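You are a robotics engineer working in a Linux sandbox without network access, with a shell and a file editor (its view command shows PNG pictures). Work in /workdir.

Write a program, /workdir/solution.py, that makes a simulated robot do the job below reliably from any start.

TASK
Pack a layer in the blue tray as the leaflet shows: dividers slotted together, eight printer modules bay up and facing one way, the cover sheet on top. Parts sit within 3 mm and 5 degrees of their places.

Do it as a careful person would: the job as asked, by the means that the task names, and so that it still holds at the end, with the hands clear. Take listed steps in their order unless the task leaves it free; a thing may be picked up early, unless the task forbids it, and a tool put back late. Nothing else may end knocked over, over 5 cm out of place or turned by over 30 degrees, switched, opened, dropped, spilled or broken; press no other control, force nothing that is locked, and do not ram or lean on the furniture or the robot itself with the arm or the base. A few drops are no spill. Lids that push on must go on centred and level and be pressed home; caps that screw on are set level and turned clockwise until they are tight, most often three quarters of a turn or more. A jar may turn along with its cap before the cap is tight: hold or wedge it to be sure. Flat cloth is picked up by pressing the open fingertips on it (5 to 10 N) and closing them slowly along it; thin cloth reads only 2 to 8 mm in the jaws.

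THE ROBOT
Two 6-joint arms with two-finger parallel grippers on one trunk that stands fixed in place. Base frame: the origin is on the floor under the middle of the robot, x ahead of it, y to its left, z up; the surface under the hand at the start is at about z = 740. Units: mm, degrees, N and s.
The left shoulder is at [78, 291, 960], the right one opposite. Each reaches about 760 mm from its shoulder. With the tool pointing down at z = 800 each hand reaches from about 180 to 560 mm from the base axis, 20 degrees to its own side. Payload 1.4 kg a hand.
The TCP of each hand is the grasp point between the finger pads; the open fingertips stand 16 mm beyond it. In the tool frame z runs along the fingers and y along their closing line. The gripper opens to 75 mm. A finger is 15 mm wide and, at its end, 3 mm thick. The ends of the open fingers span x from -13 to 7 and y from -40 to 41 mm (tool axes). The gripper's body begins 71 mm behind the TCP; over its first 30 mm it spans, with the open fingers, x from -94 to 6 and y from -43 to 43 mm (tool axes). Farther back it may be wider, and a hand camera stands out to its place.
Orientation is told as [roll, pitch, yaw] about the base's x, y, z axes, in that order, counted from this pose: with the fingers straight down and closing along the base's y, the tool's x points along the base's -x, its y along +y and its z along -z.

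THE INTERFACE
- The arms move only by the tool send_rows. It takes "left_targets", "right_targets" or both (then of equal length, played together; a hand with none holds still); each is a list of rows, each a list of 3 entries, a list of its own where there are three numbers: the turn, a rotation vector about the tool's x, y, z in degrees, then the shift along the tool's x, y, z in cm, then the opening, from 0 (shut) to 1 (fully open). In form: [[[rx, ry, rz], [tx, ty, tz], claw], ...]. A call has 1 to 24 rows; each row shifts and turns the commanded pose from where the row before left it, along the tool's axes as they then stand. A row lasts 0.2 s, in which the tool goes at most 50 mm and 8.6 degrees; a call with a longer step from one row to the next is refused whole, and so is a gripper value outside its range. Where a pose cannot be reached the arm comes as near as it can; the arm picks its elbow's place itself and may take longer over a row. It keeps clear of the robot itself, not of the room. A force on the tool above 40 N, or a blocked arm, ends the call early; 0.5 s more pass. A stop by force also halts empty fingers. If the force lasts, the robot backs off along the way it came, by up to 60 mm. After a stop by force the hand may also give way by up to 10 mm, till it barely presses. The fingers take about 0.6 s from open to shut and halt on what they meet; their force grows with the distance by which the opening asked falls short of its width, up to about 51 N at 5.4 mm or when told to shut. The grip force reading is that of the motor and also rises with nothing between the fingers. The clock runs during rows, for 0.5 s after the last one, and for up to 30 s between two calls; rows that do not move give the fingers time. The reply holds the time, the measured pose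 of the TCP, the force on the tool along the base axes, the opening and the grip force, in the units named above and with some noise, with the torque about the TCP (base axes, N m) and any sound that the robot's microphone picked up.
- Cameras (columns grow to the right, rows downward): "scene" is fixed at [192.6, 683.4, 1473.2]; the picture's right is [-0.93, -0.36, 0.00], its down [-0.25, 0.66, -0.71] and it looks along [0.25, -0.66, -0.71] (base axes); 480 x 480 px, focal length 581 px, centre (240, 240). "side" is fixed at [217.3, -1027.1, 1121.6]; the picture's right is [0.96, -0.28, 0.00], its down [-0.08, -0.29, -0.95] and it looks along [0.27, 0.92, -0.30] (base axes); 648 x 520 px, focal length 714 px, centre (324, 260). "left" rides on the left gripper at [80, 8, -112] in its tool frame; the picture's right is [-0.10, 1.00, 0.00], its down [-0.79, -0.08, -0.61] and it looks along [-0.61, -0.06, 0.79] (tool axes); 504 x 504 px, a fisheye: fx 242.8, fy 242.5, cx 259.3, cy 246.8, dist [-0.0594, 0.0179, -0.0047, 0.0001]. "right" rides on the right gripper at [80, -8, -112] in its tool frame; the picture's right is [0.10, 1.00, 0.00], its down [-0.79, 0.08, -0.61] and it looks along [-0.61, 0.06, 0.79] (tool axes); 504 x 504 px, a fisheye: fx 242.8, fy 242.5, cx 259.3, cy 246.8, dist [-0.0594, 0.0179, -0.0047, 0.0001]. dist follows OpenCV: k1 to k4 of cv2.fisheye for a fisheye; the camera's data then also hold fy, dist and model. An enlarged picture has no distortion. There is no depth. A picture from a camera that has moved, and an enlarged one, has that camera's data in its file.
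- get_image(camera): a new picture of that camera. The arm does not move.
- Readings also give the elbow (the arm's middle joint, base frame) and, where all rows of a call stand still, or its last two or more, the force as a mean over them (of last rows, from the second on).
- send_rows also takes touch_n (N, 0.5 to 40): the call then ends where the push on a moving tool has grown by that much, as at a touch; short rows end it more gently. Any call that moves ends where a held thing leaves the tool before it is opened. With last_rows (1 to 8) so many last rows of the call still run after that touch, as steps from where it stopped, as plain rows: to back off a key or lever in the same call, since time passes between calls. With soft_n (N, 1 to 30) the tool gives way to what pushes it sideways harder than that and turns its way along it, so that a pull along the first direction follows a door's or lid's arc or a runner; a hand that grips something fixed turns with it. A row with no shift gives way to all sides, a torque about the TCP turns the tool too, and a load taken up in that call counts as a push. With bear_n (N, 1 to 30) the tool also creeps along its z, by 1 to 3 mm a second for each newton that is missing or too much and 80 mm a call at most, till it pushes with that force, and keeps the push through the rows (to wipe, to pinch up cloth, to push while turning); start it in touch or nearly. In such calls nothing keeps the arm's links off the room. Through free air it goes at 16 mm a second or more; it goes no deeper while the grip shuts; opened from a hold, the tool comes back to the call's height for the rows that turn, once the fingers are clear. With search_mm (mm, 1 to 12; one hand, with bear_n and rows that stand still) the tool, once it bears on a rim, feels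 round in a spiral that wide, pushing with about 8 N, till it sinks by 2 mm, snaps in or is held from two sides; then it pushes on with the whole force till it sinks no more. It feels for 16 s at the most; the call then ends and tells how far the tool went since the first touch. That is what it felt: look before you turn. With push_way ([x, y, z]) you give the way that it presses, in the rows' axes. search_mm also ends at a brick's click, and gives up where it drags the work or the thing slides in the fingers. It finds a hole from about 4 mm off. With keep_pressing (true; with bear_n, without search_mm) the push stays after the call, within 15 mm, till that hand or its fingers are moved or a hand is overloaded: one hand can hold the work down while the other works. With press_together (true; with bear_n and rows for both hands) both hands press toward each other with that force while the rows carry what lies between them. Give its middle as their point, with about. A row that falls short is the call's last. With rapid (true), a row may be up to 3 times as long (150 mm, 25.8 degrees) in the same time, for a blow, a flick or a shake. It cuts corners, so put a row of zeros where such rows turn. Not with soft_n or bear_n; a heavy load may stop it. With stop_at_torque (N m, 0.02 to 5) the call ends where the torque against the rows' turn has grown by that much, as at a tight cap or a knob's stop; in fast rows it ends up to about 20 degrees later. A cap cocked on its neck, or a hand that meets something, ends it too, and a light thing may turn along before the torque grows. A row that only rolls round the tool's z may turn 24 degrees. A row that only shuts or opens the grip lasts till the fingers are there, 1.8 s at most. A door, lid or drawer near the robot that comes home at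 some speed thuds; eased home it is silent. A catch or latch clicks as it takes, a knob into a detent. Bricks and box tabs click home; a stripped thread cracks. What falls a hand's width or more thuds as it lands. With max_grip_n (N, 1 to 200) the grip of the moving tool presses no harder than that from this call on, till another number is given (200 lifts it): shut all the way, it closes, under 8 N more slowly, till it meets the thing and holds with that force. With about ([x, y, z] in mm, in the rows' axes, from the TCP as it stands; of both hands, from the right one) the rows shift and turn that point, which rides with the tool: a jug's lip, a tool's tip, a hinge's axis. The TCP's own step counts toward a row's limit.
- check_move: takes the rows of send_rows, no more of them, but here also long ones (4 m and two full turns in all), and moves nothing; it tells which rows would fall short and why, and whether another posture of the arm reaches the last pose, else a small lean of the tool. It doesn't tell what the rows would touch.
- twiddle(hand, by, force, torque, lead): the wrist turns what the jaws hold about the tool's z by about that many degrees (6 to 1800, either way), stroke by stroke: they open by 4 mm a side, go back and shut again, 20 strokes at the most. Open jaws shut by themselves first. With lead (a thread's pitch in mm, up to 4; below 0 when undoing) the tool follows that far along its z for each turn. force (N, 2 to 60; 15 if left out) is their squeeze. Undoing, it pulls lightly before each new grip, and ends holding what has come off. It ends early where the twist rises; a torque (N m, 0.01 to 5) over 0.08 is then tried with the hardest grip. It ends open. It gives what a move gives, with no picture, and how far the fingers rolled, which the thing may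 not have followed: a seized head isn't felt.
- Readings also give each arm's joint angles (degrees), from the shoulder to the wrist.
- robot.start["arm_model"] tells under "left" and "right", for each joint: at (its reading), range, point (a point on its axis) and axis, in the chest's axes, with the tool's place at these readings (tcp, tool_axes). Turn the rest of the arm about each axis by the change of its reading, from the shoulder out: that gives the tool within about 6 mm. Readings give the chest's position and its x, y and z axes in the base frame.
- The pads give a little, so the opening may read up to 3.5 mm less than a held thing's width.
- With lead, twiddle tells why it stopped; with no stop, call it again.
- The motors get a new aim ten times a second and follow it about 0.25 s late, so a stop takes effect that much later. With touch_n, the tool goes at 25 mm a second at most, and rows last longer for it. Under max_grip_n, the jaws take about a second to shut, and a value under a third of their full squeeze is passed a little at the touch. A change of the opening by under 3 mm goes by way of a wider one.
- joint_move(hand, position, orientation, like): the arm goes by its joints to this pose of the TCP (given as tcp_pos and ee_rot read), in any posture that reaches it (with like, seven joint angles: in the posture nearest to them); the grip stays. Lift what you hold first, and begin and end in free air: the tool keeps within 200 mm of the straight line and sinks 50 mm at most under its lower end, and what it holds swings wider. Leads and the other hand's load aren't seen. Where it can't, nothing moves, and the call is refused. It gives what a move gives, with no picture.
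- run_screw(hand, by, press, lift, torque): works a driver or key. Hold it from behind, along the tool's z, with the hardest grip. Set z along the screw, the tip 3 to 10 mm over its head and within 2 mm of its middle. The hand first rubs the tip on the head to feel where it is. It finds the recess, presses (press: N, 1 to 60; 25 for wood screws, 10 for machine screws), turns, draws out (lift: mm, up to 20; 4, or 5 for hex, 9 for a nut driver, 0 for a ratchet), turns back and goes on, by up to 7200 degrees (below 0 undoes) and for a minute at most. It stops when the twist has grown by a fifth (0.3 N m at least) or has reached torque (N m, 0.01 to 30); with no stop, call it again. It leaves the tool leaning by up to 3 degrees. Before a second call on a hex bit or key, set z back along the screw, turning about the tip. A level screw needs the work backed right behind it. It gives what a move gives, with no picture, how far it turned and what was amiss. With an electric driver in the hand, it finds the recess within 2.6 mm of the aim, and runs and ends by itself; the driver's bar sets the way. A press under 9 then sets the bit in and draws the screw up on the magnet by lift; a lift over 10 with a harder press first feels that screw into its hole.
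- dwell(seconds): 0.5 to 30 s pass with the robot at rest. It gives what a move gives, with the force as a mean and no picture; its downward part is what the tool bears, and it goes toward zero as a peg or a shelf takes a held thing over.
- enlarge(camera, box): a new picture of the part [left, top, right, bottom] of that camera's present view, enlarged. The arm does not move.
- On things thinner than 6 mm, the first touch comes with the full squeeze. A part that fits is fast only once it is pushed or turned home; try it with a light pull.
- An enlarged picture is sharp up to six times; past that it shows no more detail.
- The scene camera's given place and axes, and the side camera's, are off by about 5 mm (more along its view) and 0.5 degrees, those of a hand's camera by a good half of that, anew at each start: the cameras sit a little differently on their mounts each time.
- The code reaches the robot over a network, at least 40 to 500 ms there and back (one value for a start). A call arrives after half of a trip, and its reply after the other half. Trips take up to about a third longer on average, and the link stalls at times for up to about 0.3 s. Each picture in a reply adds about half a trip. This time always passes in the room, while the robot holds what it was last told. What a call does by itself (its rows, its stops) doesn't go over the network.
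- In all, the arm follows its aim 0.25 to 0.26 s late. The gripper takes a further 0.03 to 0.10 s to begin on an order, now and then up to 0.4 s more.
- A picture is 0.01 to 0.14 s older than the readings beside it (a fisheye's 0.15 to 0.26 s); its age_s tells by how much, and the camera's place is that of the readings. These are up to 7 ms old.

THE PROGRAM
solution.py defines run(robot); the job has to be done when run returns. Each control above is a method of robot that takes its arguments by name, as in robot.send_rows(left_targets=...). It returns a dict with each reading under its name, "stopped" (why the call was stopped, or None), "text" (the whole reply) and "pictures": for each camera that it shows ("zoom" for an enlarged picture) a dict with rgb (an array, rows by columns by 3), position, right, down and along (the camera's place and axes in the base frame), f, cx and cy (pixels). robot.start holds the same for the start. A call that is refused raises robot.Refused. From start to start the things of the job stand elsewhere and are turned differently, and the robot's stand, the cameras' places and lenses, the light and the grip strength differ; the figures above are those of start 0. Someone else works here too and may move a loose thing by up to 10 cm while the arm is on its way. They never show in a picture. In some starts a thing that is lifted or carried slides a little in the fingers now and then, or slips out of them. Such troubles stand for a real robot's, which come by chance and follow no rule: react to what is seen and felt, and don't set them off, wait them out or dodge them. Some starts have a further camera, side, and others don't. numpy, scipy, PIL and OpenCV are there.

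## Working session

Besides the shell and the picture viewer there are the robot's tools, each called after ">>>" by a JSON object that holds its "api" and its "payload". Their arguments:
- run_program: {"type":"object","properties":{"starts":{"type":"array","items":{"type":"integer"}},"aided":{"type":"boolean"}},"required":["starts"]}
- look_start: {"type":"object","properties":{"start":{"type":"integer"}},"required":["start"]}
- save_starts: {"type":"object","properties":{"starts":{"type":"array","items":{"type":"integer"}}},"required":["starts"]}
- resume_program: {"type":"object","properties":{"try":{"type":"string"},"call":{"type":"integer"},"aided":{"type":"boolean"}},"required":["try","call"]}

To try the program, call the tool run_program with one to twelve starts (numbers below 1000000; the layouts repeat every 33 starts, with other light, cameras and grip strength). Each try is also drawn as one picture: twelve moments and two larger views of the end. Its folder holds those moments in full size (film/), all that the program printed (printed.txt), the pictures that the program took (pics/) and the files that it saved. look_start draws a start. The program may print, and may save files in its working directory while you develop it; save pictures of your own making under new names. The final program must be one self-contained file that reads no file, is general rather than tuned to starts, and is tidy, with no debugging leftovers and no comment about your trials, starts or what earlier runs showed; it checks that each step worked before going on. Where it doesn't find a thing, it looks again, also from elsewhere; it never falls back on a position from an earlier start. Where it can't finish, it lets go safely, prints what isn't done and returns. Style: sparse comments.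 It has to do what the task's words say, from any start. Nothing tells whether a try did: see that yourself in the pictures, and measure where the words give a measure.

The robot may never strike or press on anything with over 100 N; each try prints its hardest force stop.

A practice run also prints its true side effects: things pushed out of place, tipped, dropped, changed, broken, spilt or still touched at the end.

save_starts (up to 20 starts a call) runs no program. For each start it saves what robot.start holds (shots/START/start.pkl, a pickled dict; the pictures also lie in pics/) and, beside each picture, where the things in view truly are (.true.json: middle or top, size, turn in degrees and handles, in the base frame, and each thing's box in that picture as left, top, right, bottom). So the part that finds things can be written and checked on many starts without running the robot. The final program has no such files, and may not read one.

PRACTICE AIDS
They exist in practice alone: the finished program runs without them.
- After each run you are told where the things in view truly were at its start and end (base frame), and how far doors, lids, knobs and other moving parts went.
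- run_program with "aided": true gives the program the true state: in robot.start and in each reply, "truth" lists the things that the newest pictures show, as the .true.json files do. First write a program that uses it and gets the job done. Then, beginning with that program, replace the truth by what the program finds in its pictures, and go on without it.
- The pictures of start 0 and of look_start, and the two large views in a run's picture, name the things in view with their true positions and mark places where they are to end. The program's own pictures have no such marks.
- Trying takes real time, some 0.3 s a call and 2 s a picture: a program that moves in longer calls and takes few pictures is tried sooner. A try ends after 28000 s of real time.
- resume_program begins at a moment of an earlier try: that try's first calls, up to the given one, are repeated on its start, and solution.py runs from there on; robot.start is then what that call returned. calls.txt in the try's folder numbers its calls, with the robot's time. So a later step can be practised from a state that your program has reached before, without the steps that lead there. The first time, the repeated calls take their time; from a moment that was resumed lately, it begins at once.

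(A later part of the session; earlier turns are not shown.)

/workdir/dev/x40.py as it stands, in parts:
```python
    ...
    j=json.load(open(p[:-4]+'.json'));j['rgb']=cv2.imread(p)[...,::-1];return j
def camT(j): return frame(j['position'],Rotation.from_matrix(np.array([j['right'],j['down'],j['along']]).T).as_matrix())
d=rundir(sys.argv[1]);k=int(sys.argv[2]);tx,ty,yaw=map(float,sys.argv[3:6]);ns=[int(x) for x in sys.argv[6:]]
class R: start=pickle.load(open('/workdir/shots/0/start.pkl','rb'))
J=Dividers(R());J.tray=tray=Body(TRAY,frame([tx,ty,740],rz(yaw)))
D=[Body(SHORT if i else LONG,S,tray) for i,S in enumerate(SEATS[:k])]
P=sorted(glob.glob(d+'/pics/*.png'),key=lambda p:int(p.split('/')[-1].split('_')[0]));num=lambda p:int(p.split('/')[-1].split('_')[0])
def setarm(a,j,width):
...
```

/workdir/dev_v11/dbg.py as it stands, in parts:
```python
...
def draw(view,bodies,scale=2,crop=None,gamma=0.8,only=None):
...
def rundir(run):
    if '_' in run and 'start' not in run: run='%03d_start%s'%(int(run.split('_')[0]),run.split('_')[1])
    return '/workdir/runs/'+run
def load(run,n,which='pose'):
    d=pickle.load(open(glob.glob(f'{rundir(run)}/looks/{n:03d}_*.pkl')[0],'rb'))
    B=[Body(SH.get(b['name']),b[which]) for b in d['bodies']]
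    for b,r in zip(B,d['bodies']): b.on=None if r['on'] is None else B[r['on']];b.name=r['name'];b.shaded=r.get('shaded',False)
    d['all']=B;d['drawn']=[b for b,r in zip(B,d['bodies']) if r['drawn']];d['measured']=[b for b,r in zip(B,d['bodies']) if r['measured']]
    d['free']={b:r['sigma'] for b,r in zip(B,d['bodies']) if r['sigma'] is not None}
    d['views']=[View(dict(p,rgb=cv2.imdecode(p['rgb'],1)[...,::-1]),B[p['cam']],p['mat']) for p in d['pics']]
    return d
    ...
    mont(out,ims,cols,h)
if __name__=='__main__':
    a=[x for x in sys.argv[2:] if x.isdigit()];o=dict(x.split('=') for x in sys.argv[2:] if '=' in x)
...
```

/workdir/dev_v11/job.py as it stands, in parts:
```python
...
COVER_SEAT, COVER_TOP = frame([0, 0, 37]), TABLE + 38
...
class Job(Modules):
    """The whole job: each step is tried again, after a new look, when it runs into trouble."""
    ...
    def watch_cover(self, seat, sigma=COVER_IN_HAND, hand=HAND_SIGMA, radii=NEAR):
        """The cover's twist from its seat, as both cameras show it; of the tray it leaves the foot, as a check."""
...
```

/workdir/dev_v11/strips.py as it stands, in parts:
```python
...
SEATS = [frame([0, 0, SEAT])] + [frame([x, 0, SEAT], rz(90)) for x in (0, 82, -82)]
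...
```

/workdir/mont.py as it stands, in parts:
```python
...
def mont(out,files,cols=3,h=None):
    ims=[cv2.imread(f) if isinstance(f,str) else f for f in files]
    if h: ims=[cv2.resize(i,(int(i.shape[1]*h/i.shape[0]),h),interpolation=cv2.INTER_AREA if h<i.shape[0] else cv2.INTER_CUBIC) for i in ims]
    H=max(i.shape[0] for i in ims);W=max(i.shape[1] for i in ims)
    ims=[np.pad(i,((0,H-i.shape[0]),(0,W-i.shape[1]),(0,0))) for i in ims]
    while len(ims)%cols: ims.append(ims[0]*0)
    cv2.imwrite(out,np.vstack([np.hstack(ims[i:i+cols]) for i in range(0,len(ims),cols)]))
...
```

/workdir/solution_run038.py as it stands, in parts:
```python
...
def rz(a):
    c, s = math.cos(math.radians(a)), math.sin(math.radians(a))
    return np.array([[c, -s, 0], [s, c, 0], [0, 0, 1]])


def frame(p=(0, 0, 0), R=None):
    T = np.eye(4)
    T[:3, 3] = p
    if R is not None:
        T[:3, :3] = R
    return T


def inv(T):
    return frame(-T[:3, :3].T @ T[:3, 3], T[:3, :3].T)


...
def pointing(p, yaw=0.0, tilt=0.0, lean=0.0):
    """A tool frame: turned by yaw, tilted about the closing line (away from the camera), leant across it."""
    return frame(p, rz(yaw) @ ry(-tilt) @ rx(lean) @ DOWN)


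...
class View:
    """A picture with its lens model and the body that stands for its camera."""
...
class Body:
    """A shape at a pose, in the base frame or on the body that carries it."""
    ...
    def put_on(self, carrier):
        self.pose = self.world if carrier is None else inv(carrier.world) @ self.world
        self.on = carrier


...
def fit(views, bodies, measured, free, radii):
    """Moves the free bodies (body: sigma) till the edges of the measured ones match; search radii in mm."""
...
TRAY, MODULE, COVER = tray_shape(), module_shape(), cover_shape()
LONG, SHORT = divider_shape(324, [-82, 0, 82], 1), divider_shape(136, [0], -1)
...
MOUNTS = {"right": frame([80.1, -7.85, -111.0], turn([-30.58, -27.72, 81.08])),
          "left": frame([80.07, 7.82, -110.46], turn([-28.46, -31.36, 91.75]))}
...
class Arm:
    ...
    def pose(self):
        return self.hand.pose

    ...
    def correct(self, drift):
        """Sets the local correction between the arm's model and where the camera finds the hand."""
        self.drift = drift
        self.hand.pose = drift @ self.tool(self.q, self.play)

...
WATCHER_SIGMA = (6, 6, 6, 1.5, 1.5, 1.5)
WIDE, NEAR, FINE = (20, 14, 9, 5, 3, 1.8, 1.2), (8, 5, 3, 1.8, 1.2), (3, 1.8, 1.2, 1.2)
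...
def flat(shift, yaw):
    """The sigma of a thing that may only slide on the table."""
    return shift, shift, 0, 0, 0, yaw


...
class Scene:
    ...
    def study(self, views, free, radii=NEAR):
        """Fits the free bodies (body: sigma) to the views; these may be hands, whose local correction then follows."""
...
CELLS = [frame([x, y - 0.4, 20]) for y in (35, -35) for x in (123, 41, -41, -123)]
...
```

View /workdir/m.png

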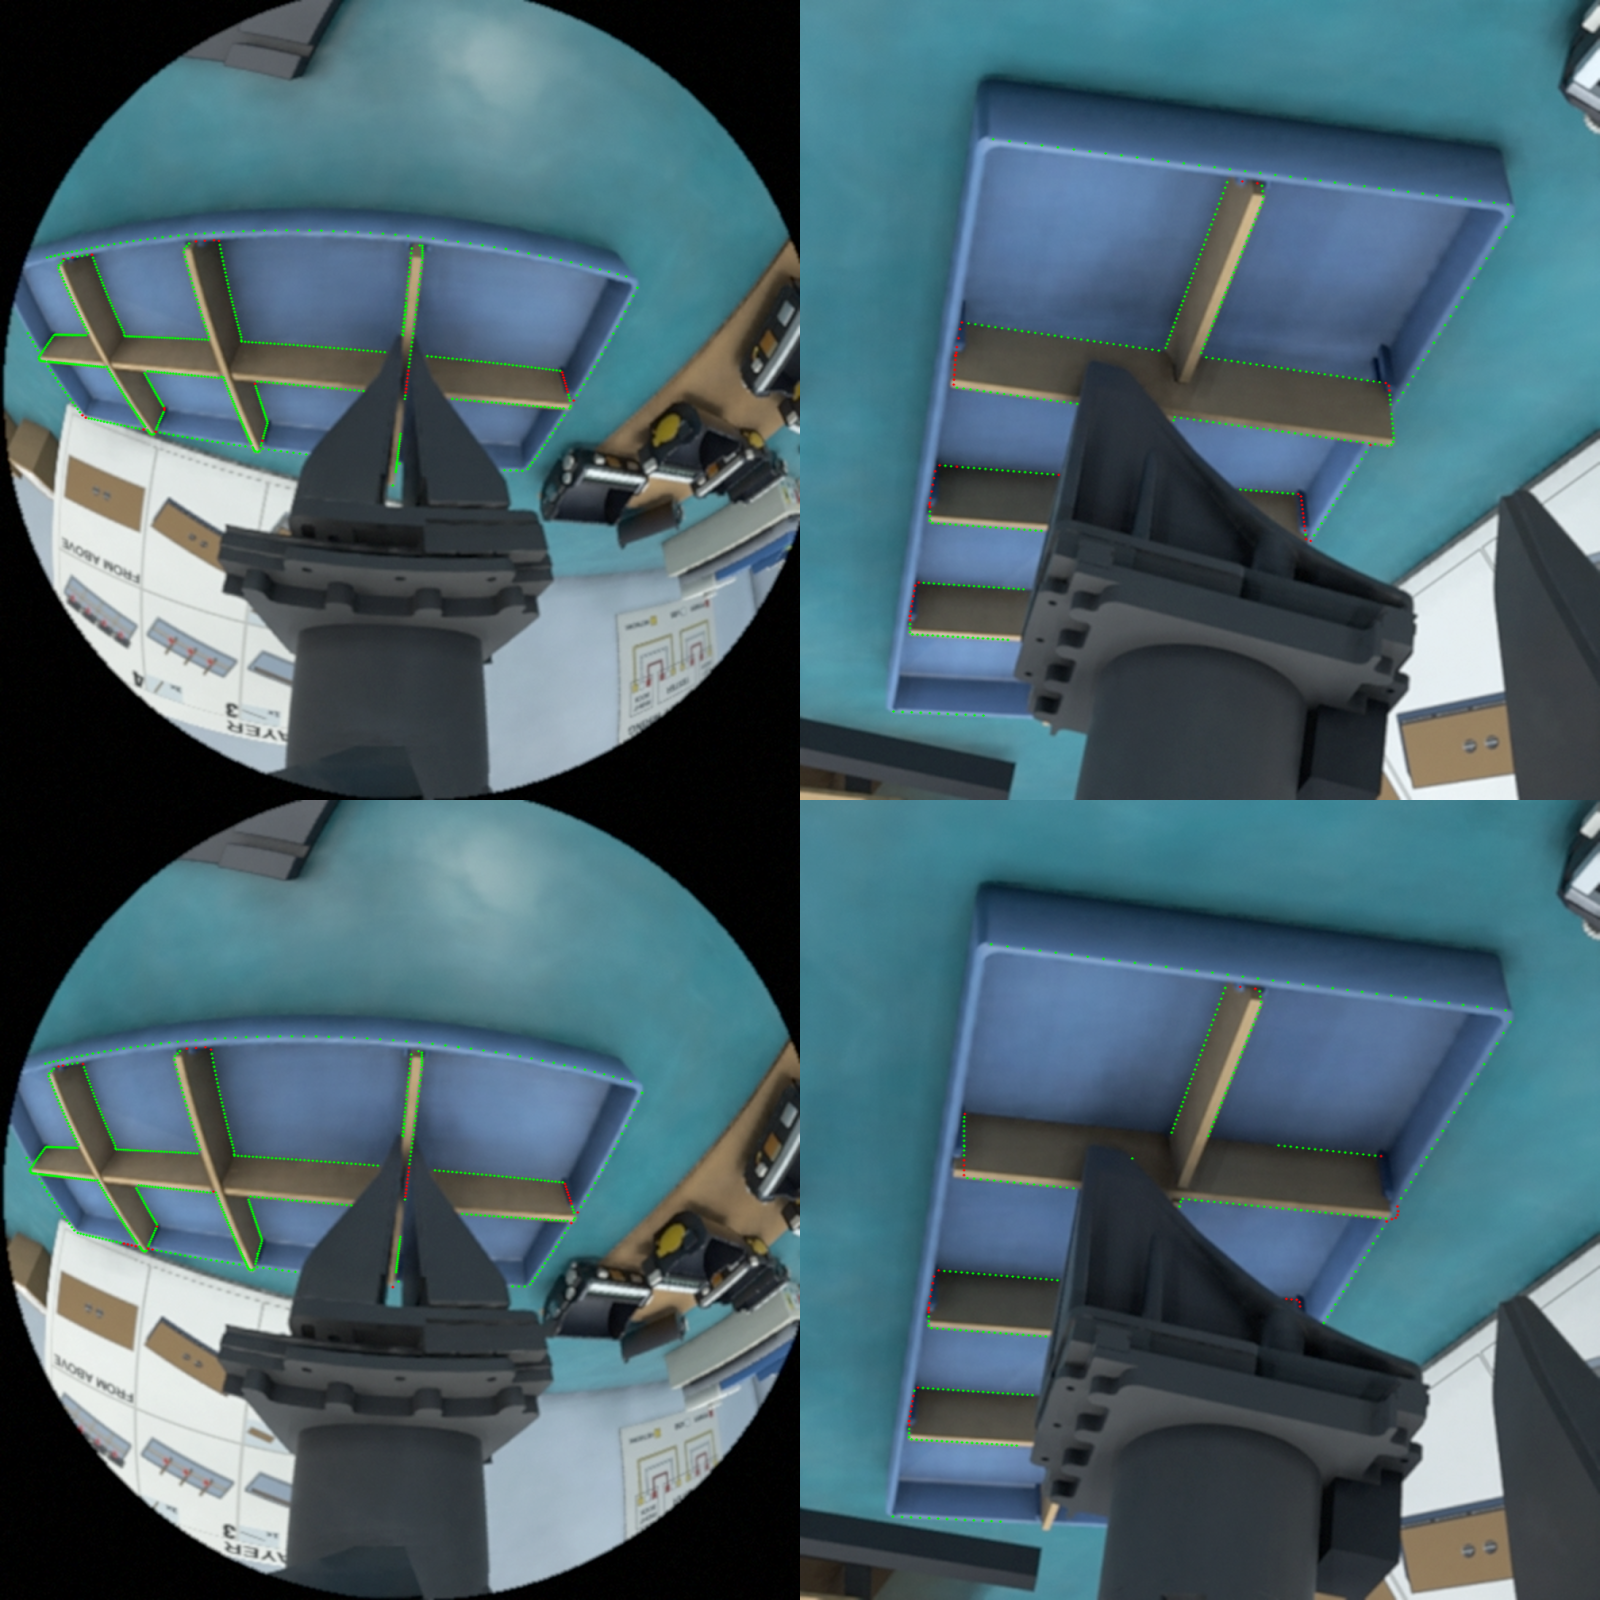

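```bash
cd /workdir; grep -l "cover does not sit in its place" runs/*/log.txt runs/*/printed.txt; ls runs/038_start418/pics | grep png | sort -n | tail -22 | tr '\n' ' '; tail -42 runs/038_start418/calls.txt | tr '\n' ';'; ls runs/038_start418/film
cat > dev/x41.py <<'E'
"""x41.py RUN_START tray_x tray_y yaw: replays watch_cover on saved pictures"""
from dbg import *
import strips,eyes,job,arm as A
from job import *
eyes.keep=lambda *a,**k:0
for m in (eyes,strips,A,job): m.note=lambda *a:None
def pic(p):
    j=json.load(open(p[:-4]+'.json'));j['rgb']=cv2.imread(p)[...,::-1];return j
def camT(j): return frame(j['position'],Rotation.from_matrix(np.array([j['right'],j['down'],j['along']]).T).as_matrix())
class R: start=pickle.load(open('/workdir/shots/0/start.pkl','rb'))
num=lambda p:int(p.split('/')[-1].split('_')[0])
def setarm(a,j,width):
    a.width=width
    for s,f in zip((-1,1),a.fingers): f.pose=frame([0,s*width/2,0])
    a.tool=lambda q,p,T=camT(j)@inv(MOUNTS[a.side]):T;a.correct(a.drift)
def replay(run,tx,ty,yaw,verbose=False):
    d=rundir(run);J=Job(R());J.tray=tray=Body(TRAY,frame([tx,ty,740],rz(yaw%180-180)))
    D=[Body(SHORT if i else LONG,S,tray) for i,S in enumerate(SEATS)];M=[Body(MODULE,c,tray) for c in CELLS]
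    P=sorted(glob.glob(d+'/pics/*.png'),key=num)
    for a in J.arms[::-1]:
        i=next(i for i,p in enumerate(P) if num(p) and a.side in p and 'zoom' in P[i+1]);j=pic(P[i]);setarm(a,j,75)
        fit([View(pic(P[i+1]),a.camera,View(j,a.camera).mat)],a.fingers,a.fingers,{a.camera:np.array([3,3,3,.3,.3,.3])},(6,4,2.5,1.5,.8,.6))
    i=max(i for i,p in enumerate(P) if 'left' in p);jl=pic(P[i]);setarm(J.left,jl,75);vl=View(jl,J.left.camera)
    J.right.tool=lambda q,p:pointing([300,-450,970],0);J.right.correct(np.eye(4))
    J.things=[tray]+D+M;ims=[];out=[]
    for _ in range(2): J.study([vl],{J.left.hand:(20,20,20,5,5,5),tray:flat(.1,.1)},(40,30)+WIDE)
    for _ in range(2): J.study([View(pic(P[i+1]),J.left.camera,vl.mat)],{J.left.hand:(20,20,20,5,5,5),tray:flat(.1,.1)},WIDE)
    s0=tray.shares
    for a,b in zip(P[i+2::2],P[i+3::2]):
        jr=pic(a);last=b==P[-1];setarm(J.right,jr,36 if last else 22)
        views=[View(jr,J.right.camera),View(pic(b),J.left.camera,vl.mat)];J.both_views=lambda b:views
        try:
            if J.cover is None:
                J.cover=c=Body(COVER,tray.pose@frame([0,0,82]));J.things.append(c)
                for _ in range(2): J.study(views[1:],{c:(20,20,20,5,5,5)},(30,)+WIDE)
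                for _ in range(3): J.study(views[:1],{c:flat(.1,.1),J.right.hand:(20,20,20,5,5,5)},(30,)+WIDE)
                c.put_on(J.right.hand);m=J.watch_cover(COVER_SEAT,(2,2,2,5,5,2),WATCHER_SIGMA,WIDE)
            elif last: c.put_on(tray);c.pose=was;m=J.watch_cover(COVER_SEAT,(3,3,1,1,1,2))
            else: m=J.watch_cover(COVER_SEAT)
        except Trouble as t: print(t);m=np.zeros(6)*np.nan
        was=inv(tray.pose)@c.world;out.append(m)
        if verbose: print(num(a),m,c.shares,tray.shares,s0);ims+=[draw(v,J.things+[J.right.hand]+J.right.fingers,2,only=[c]) for v in views]
    if verbose: mont('m.png',ims[-4:],2,800)
    return np.array(out)
if __name__=='__main__': replay(sys.argv[1],*map(float,sys.argv[2:5]),True)
E
OMP_NUM_THREADS=1 python dev/x41.py 38_418 430 -206 -76
```

```text
runs/032_start248/log.txt
runs/032_start253/log.txt
684_zoom.png 685_right.png 686_zoom.png 688_right.png 689_zoom.png 690_right.png 691_zoom.png 694_right.png 696_right.png 700_right.png 704_left.png 705_zoom.png 707_right.png 708_zoom.png 710_right.png 711_zoom.png 716_right.png 717_zoom.png 723_right.png 724_zoom.png 729_right.png 730_zoom.png 629 1290.3 s get_image;630 1291.1 s enlarge;631 1293.7 s send_rows;632 1298.0 s send_rows;633 1298.9 s get_image;634 1301.7 s send_rows;635 1302.7 s get_image;636 1305.4 s send_rows;637 1307.0 s send_rows;638 1309.3 s send_rows;639 1310.2 s get_image;640 1313.0 s send_rows;641 1317.7 s send_rows;642 1322.5 s send_rows;643 1323.5 s get_image;644 1324.3 s enlarge;645 1329.3 s send_rows;646 1330.3 s get_image;647 1331.2 s enlarge;648 1336.0 s send_rows;649 1337.2 s get_image;650 1338.0 s enlarge;651 1341.6 s send_rows;652 1343.4 s send_rows;653 1345.3 s send_rows;654 1347.2 s send_rows;655 1348.2 s get_image;656 1349.0 s enlarge;657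 1352.5 s send_rows;658 1354.4 s send_rows;659 1356.3 s send_rows;660 1358.1 s send_rows;661 1359.1 s get_image;662 1360.0 s enlarge;663 1363.5 s send_rows;664 1365.0 s send_rows;665 1367.7 s send_rows;666 1370.1 s send_rows;667 1371.2 s get_image;668 1372.1 s enlarge;669 1378.3 s send_rows;670 1381.6 s send_rows;00_0s.png
01_53s.png
02_93s.png
03_152s.png
04_214s.png
05_335s.png
06_471s.png
07_685s.png
08_802s.png
09_989s.png
10_1159s.png
11_1382s.png
707 [ 1.89  0.5  42.45 -0.32  0.56  0.04] [0.72 0.95 0.86] [0.71 0.97 0.84] [0.83 0.85 0.87]
710 [ 0.32  0.79  8.05  0.11  0.23 -0.12] [0.71 0.97 0.85] [0.56 0.98 0.77] [0.83 0.85 0.87]
716 [ 1.1   0.85 -0.14 -0.16  0.12 -0.08] [0.69 0.96 0.82] [0.6  0.96 0.8 ] [0.83 0.85 0.87]
723 [-0.89  0.3   2.76 -0.06  0.46  0.15] [0.65 0.97 0.82] [0.65 0.97 0.82] [0.83 0.85 0.87]
729 [-1.52  0.22 -0.51 -0.45  0.38  0.18] [0.87 0.96 0.89] [0.72 0.93 0.8 ] [0.83 0.85 0.87]
```

View /workdir/m.png

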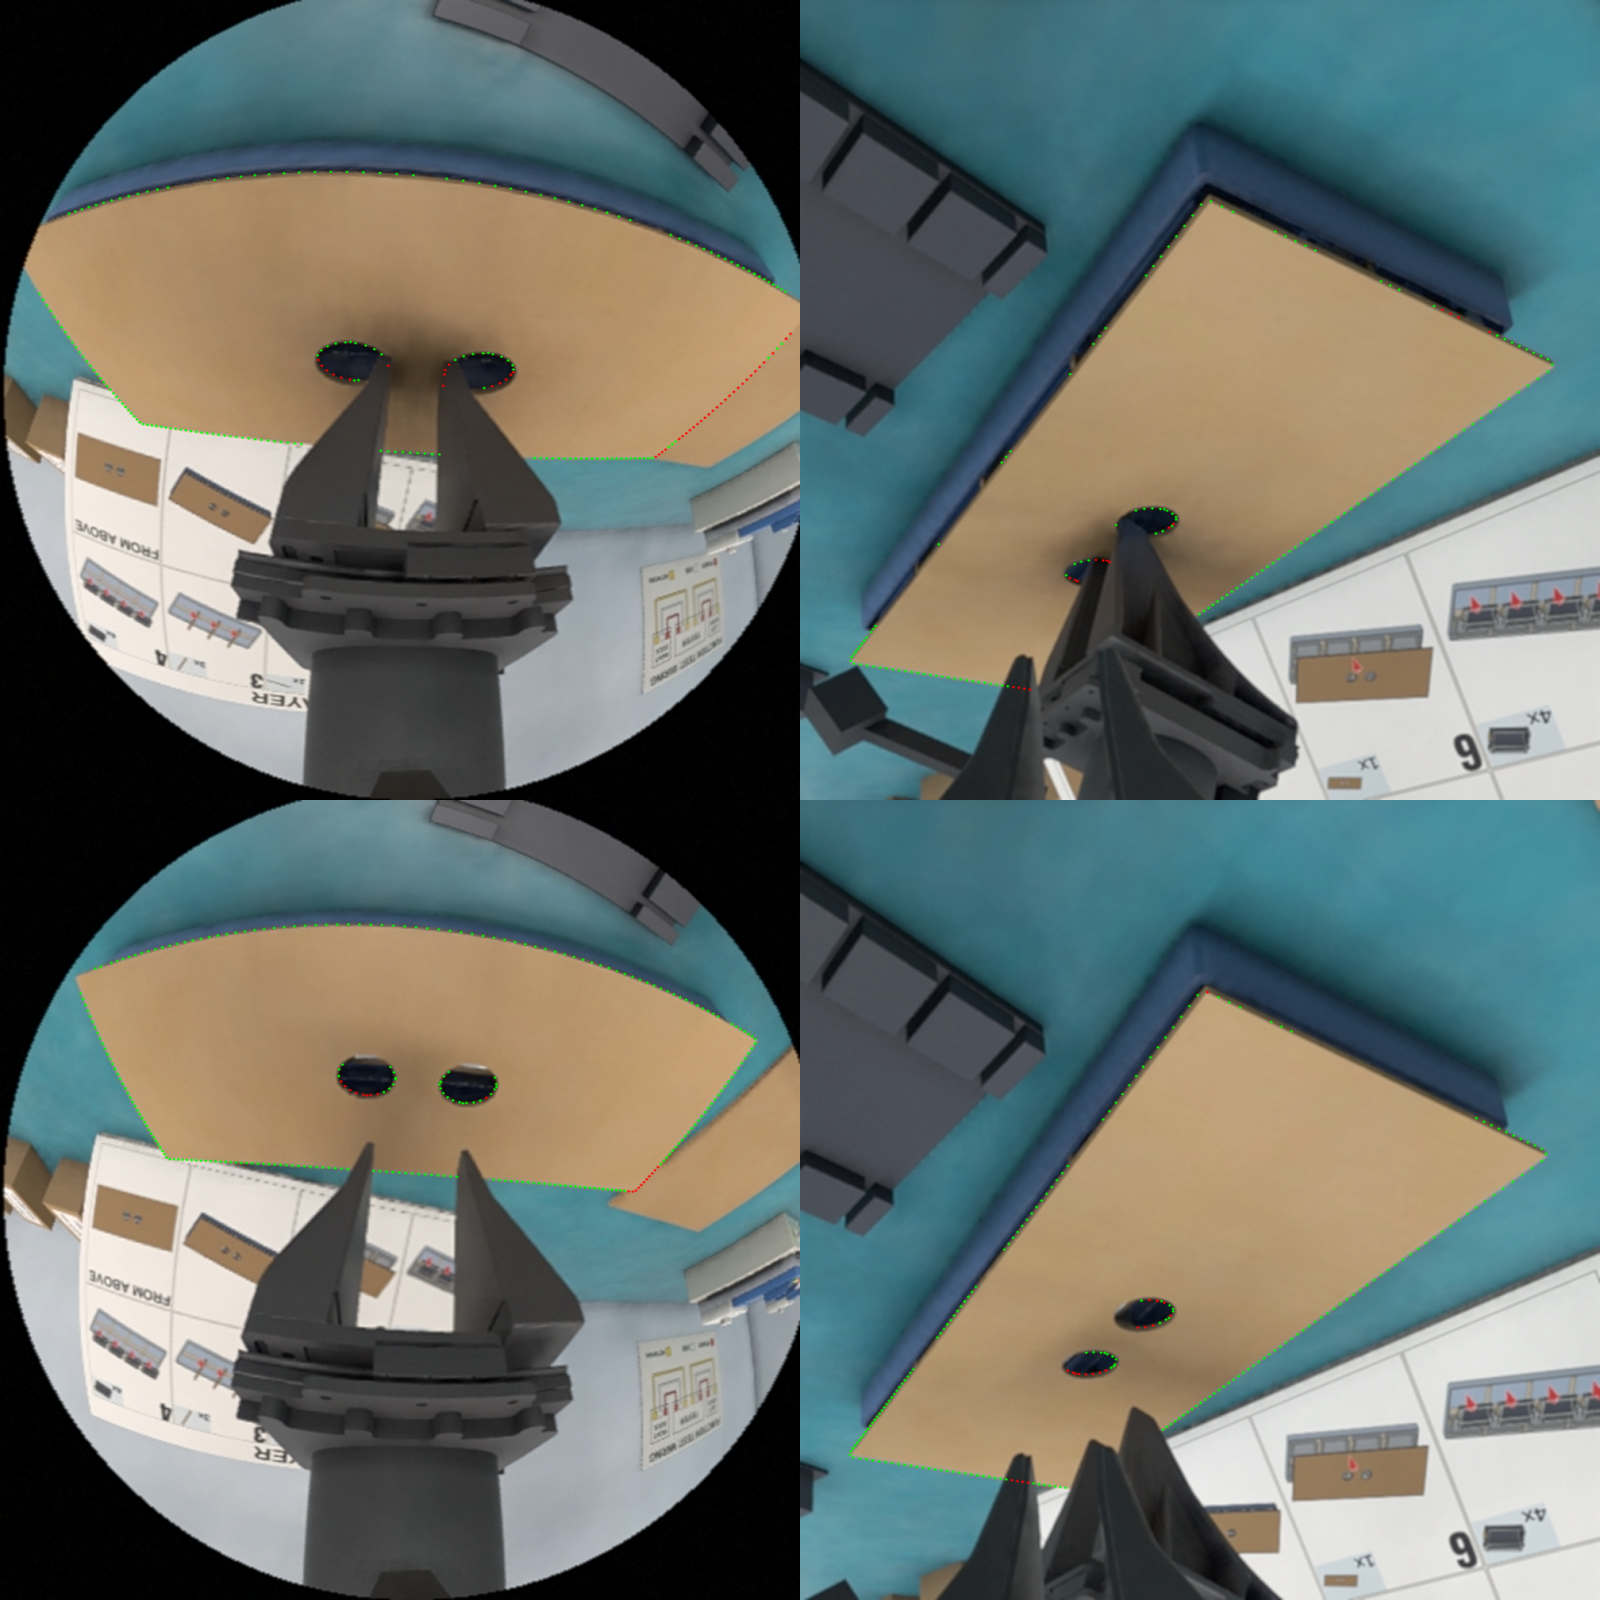

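```bash
cd /workdir; cat > dev/x42.py <<'E'
from x41 import *
from multiprocessing import Pool
jobs=[]
for line in open('/workdir/dev/end036.txt'):
    s,rest=line.split(':');V=[[float(x) for x in p.split()] for p in rest.split(',')]
    jobs.append(('36_'+s,*V[0][:3],V[-1][0]-V[0][0],V[-1][1]-V[0][1]))
for s,*r in [(433,469,-78,-85,1,1),(408,521,-237,-99,0,1),(410,408,-57,-90,0,0),(411,581,-266,-91,-1,1),(412,482,-254,-87,0,0),(413,576,-263,97,0,1),(414,488,-141,-107,0,-1),(415,504,-300,-85,0,1),(416,469,-111,-90,0,0),(418,430,-206,-76,0,3),(420,462,-116,-82,0,0)]: jobs.append((f'38_{s}',*r))
def f(j):
    try: return replay(*j[:4])
    except Exception as e: print(j,e);return np.zeros((2,6))*np.nan
E=[]
for j,o in zip(jobs,Pool(2).map(f,jobs)):
    t=(rz(j[3]%180-180).T@[j[4],j[5],0])[:2];print(j[0],len(o),'held',o[-2][:3],'final',o[-1],'truth',t,'diff',t-o[-1][:2]);E.append(np.r_[o[-2][:3],o[-1][:3],t,t-o[-1][:2]])
print(np.nanmean(E,0),np.nanstd(E,0))
E
OMP_NUM_THREADS=1 python dev/x42.py
```

```text
the cover or the tray was lost from sight
the cover or the tray was lost from sight
the cover or the tray was lost from sight
the cover or the tray was lost from sight
the cover or the tray was lost from sight
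the cover or the tray was lost from sight
the cover or the tray was lost from sight
the cover or the tray was lost from sight
the cover or the tray was lost from sight
36_417 4 held [-0.22 -0.1   0.79] final [-0.32 -0.14 -0.73 -0.46  0.39 -0.02] truth [-1.   -0.05] diff [-0.67  0.08]
36_427 4 held [nan nan nan] final [ 1.14  0.31 -1.19 -0.42 -0.07  0.23] truth [-1.    0.09] diff [-2.14 -0.22]
36_431 4 held [-0.    0.85  1.74] final [-0.54  0.63 -0.65 -0.42  0.18 -0.07] truth [-1.   -0.05] diff [-0.46 -0.68]
36_409 4 held [0.36 1.36 1.48] final [ 0.07  1.27 -0.91 -0.84  0.31 -0.01] truth [0. 0.] diff [-0.07 -1.27]
36_400 4 held [0.52 1.06 1.24] final [ 0.1   0.86 -1.39 -0.58  0.15 -0.05] truth [-1.    0.09] diff [-1.1  -0.78]
36_401 5 held [-0.16 -0.53  1.6 ] final [-0.05 -0.04 -0.31 -0.54  0.1   0.31] truth [-1.02 -0.98] diff [-0.97 -0.94]
36_402 5 held [nan nan nan] final [-0.89  1.46 -1.64 -2.33 -1.22 -0.38] truth [-1.    0.03] diff [-0.11 -1.43]
36_403 5 held [ 0.73 -0.46  0.08] final [ 0.55 -0.85 -0.86 -0.51  0.06 -0.28] truth [ 0.24 -1.99] diff [-0.31 -1.13]
36_404 4 held [nan nan nan] final [38.44 -0.59 -0.02 -2.86 -1.16 -0.99] truth [-0.03 -1.  ] diff [-38.48  -0.41]
36_405 8 held [ 1.14  0.71 -1.23] final [ 1.05  0.64 -2.24 -0.92  0.37 -0.05] truth [-0. -1.] diff [-1.05 -1.64]
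36_406 9 held [ 0.93  3.21 -2.01] final [ 0.56  2.7  -2.14 -0.69  0.39  0.07] truth [0.79 1.17] diff [ 0.23 -1.53]
36_407 5 held [ 0.99  1.53 -0.19] final [ 0.44  1.57 -1.35 -0.51  0.35 -0.16] truth [-0.07  1.  ] diff [-0.51 -0.57]
38_433 4 held [-0.1   0.46  1.86] final [-0.03  0.9   1.03 -0.28  0.18  0.06] truth [-0.91  1.08] diff [-0.88  0.18]
38_408 4 held [-0.32  0.98  1.  ] final [-0.22  1.08 -1.13 -0.33  0.15 -0.08] truth [-0.99 -0.16] diff [-0.77 -1.24]
38_410 4 held [-0.15  0.97 -0.32] final [-0.47  0.54 -1.32 -0.29  0.31  0.16] truth [0. 0.] diff [ 0.47 -0.54]
38_411 9 held [-0.36 -0.56  1.95] final [-0.68 -0.73 -0.96 -0.49  0.35  0.05] truth [-0.98 -1.02] diff [-0.3  -0.29]
38_412 4 held [0.39 1.18 0.69] final [ 0.21  0.91 -0.91 -0.48  0.18 -0.12] truth [0. 0.] diff [-0.21 -0.91]
38_413 9 held [1.13 4.58 1.1 ] final [-0.26  1.26 -1.15 -0.39  0.7   0.29] truth [-0.99  0.12] diff [-0.74 -1.13]
38_414 4 held [0.61 0.91 1.42] final [ 0.71  0.45  0.39 -0.51  0.13  0.1 ] truth [0.96 0.29] diff [ 0.25 -0.15]
38_415 4 held [0.25 1.21 1.19] final [-0.08  1.18 -1.04 -0.48  0.26  0.39] truth [-1.    0.09] diff [-0.92 -1.09]
38_416 4 held [0.3  0.59 2.76] final [ 0.21  0.16  0.74 -0.62  0.28 -0.06] truth [0. 0.] diff [-0.21 -0.16]
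38_418 5 held [-0.89  0.3   2.76] final [-1.52  0.22 -0.51 -0.45  0.38  0.18] truth [-2.91  0.73] diff [-1.39  0.5 ]
38_420 5 held [0.27 0.31 2.59] final [-0.1  -0.25  0.95 -0.27  0.07  0.29] truth [0. 0.] diff [0.1  0.25]
[ 0.27  0.93  1.03  1.67  0.59 -0.75 -0.52 -0.07 -2.18 -0.66] [0.54 1.18 1.22 7.86 0.81 0.86 0.8  0.72 7.76 0.6 ]
```

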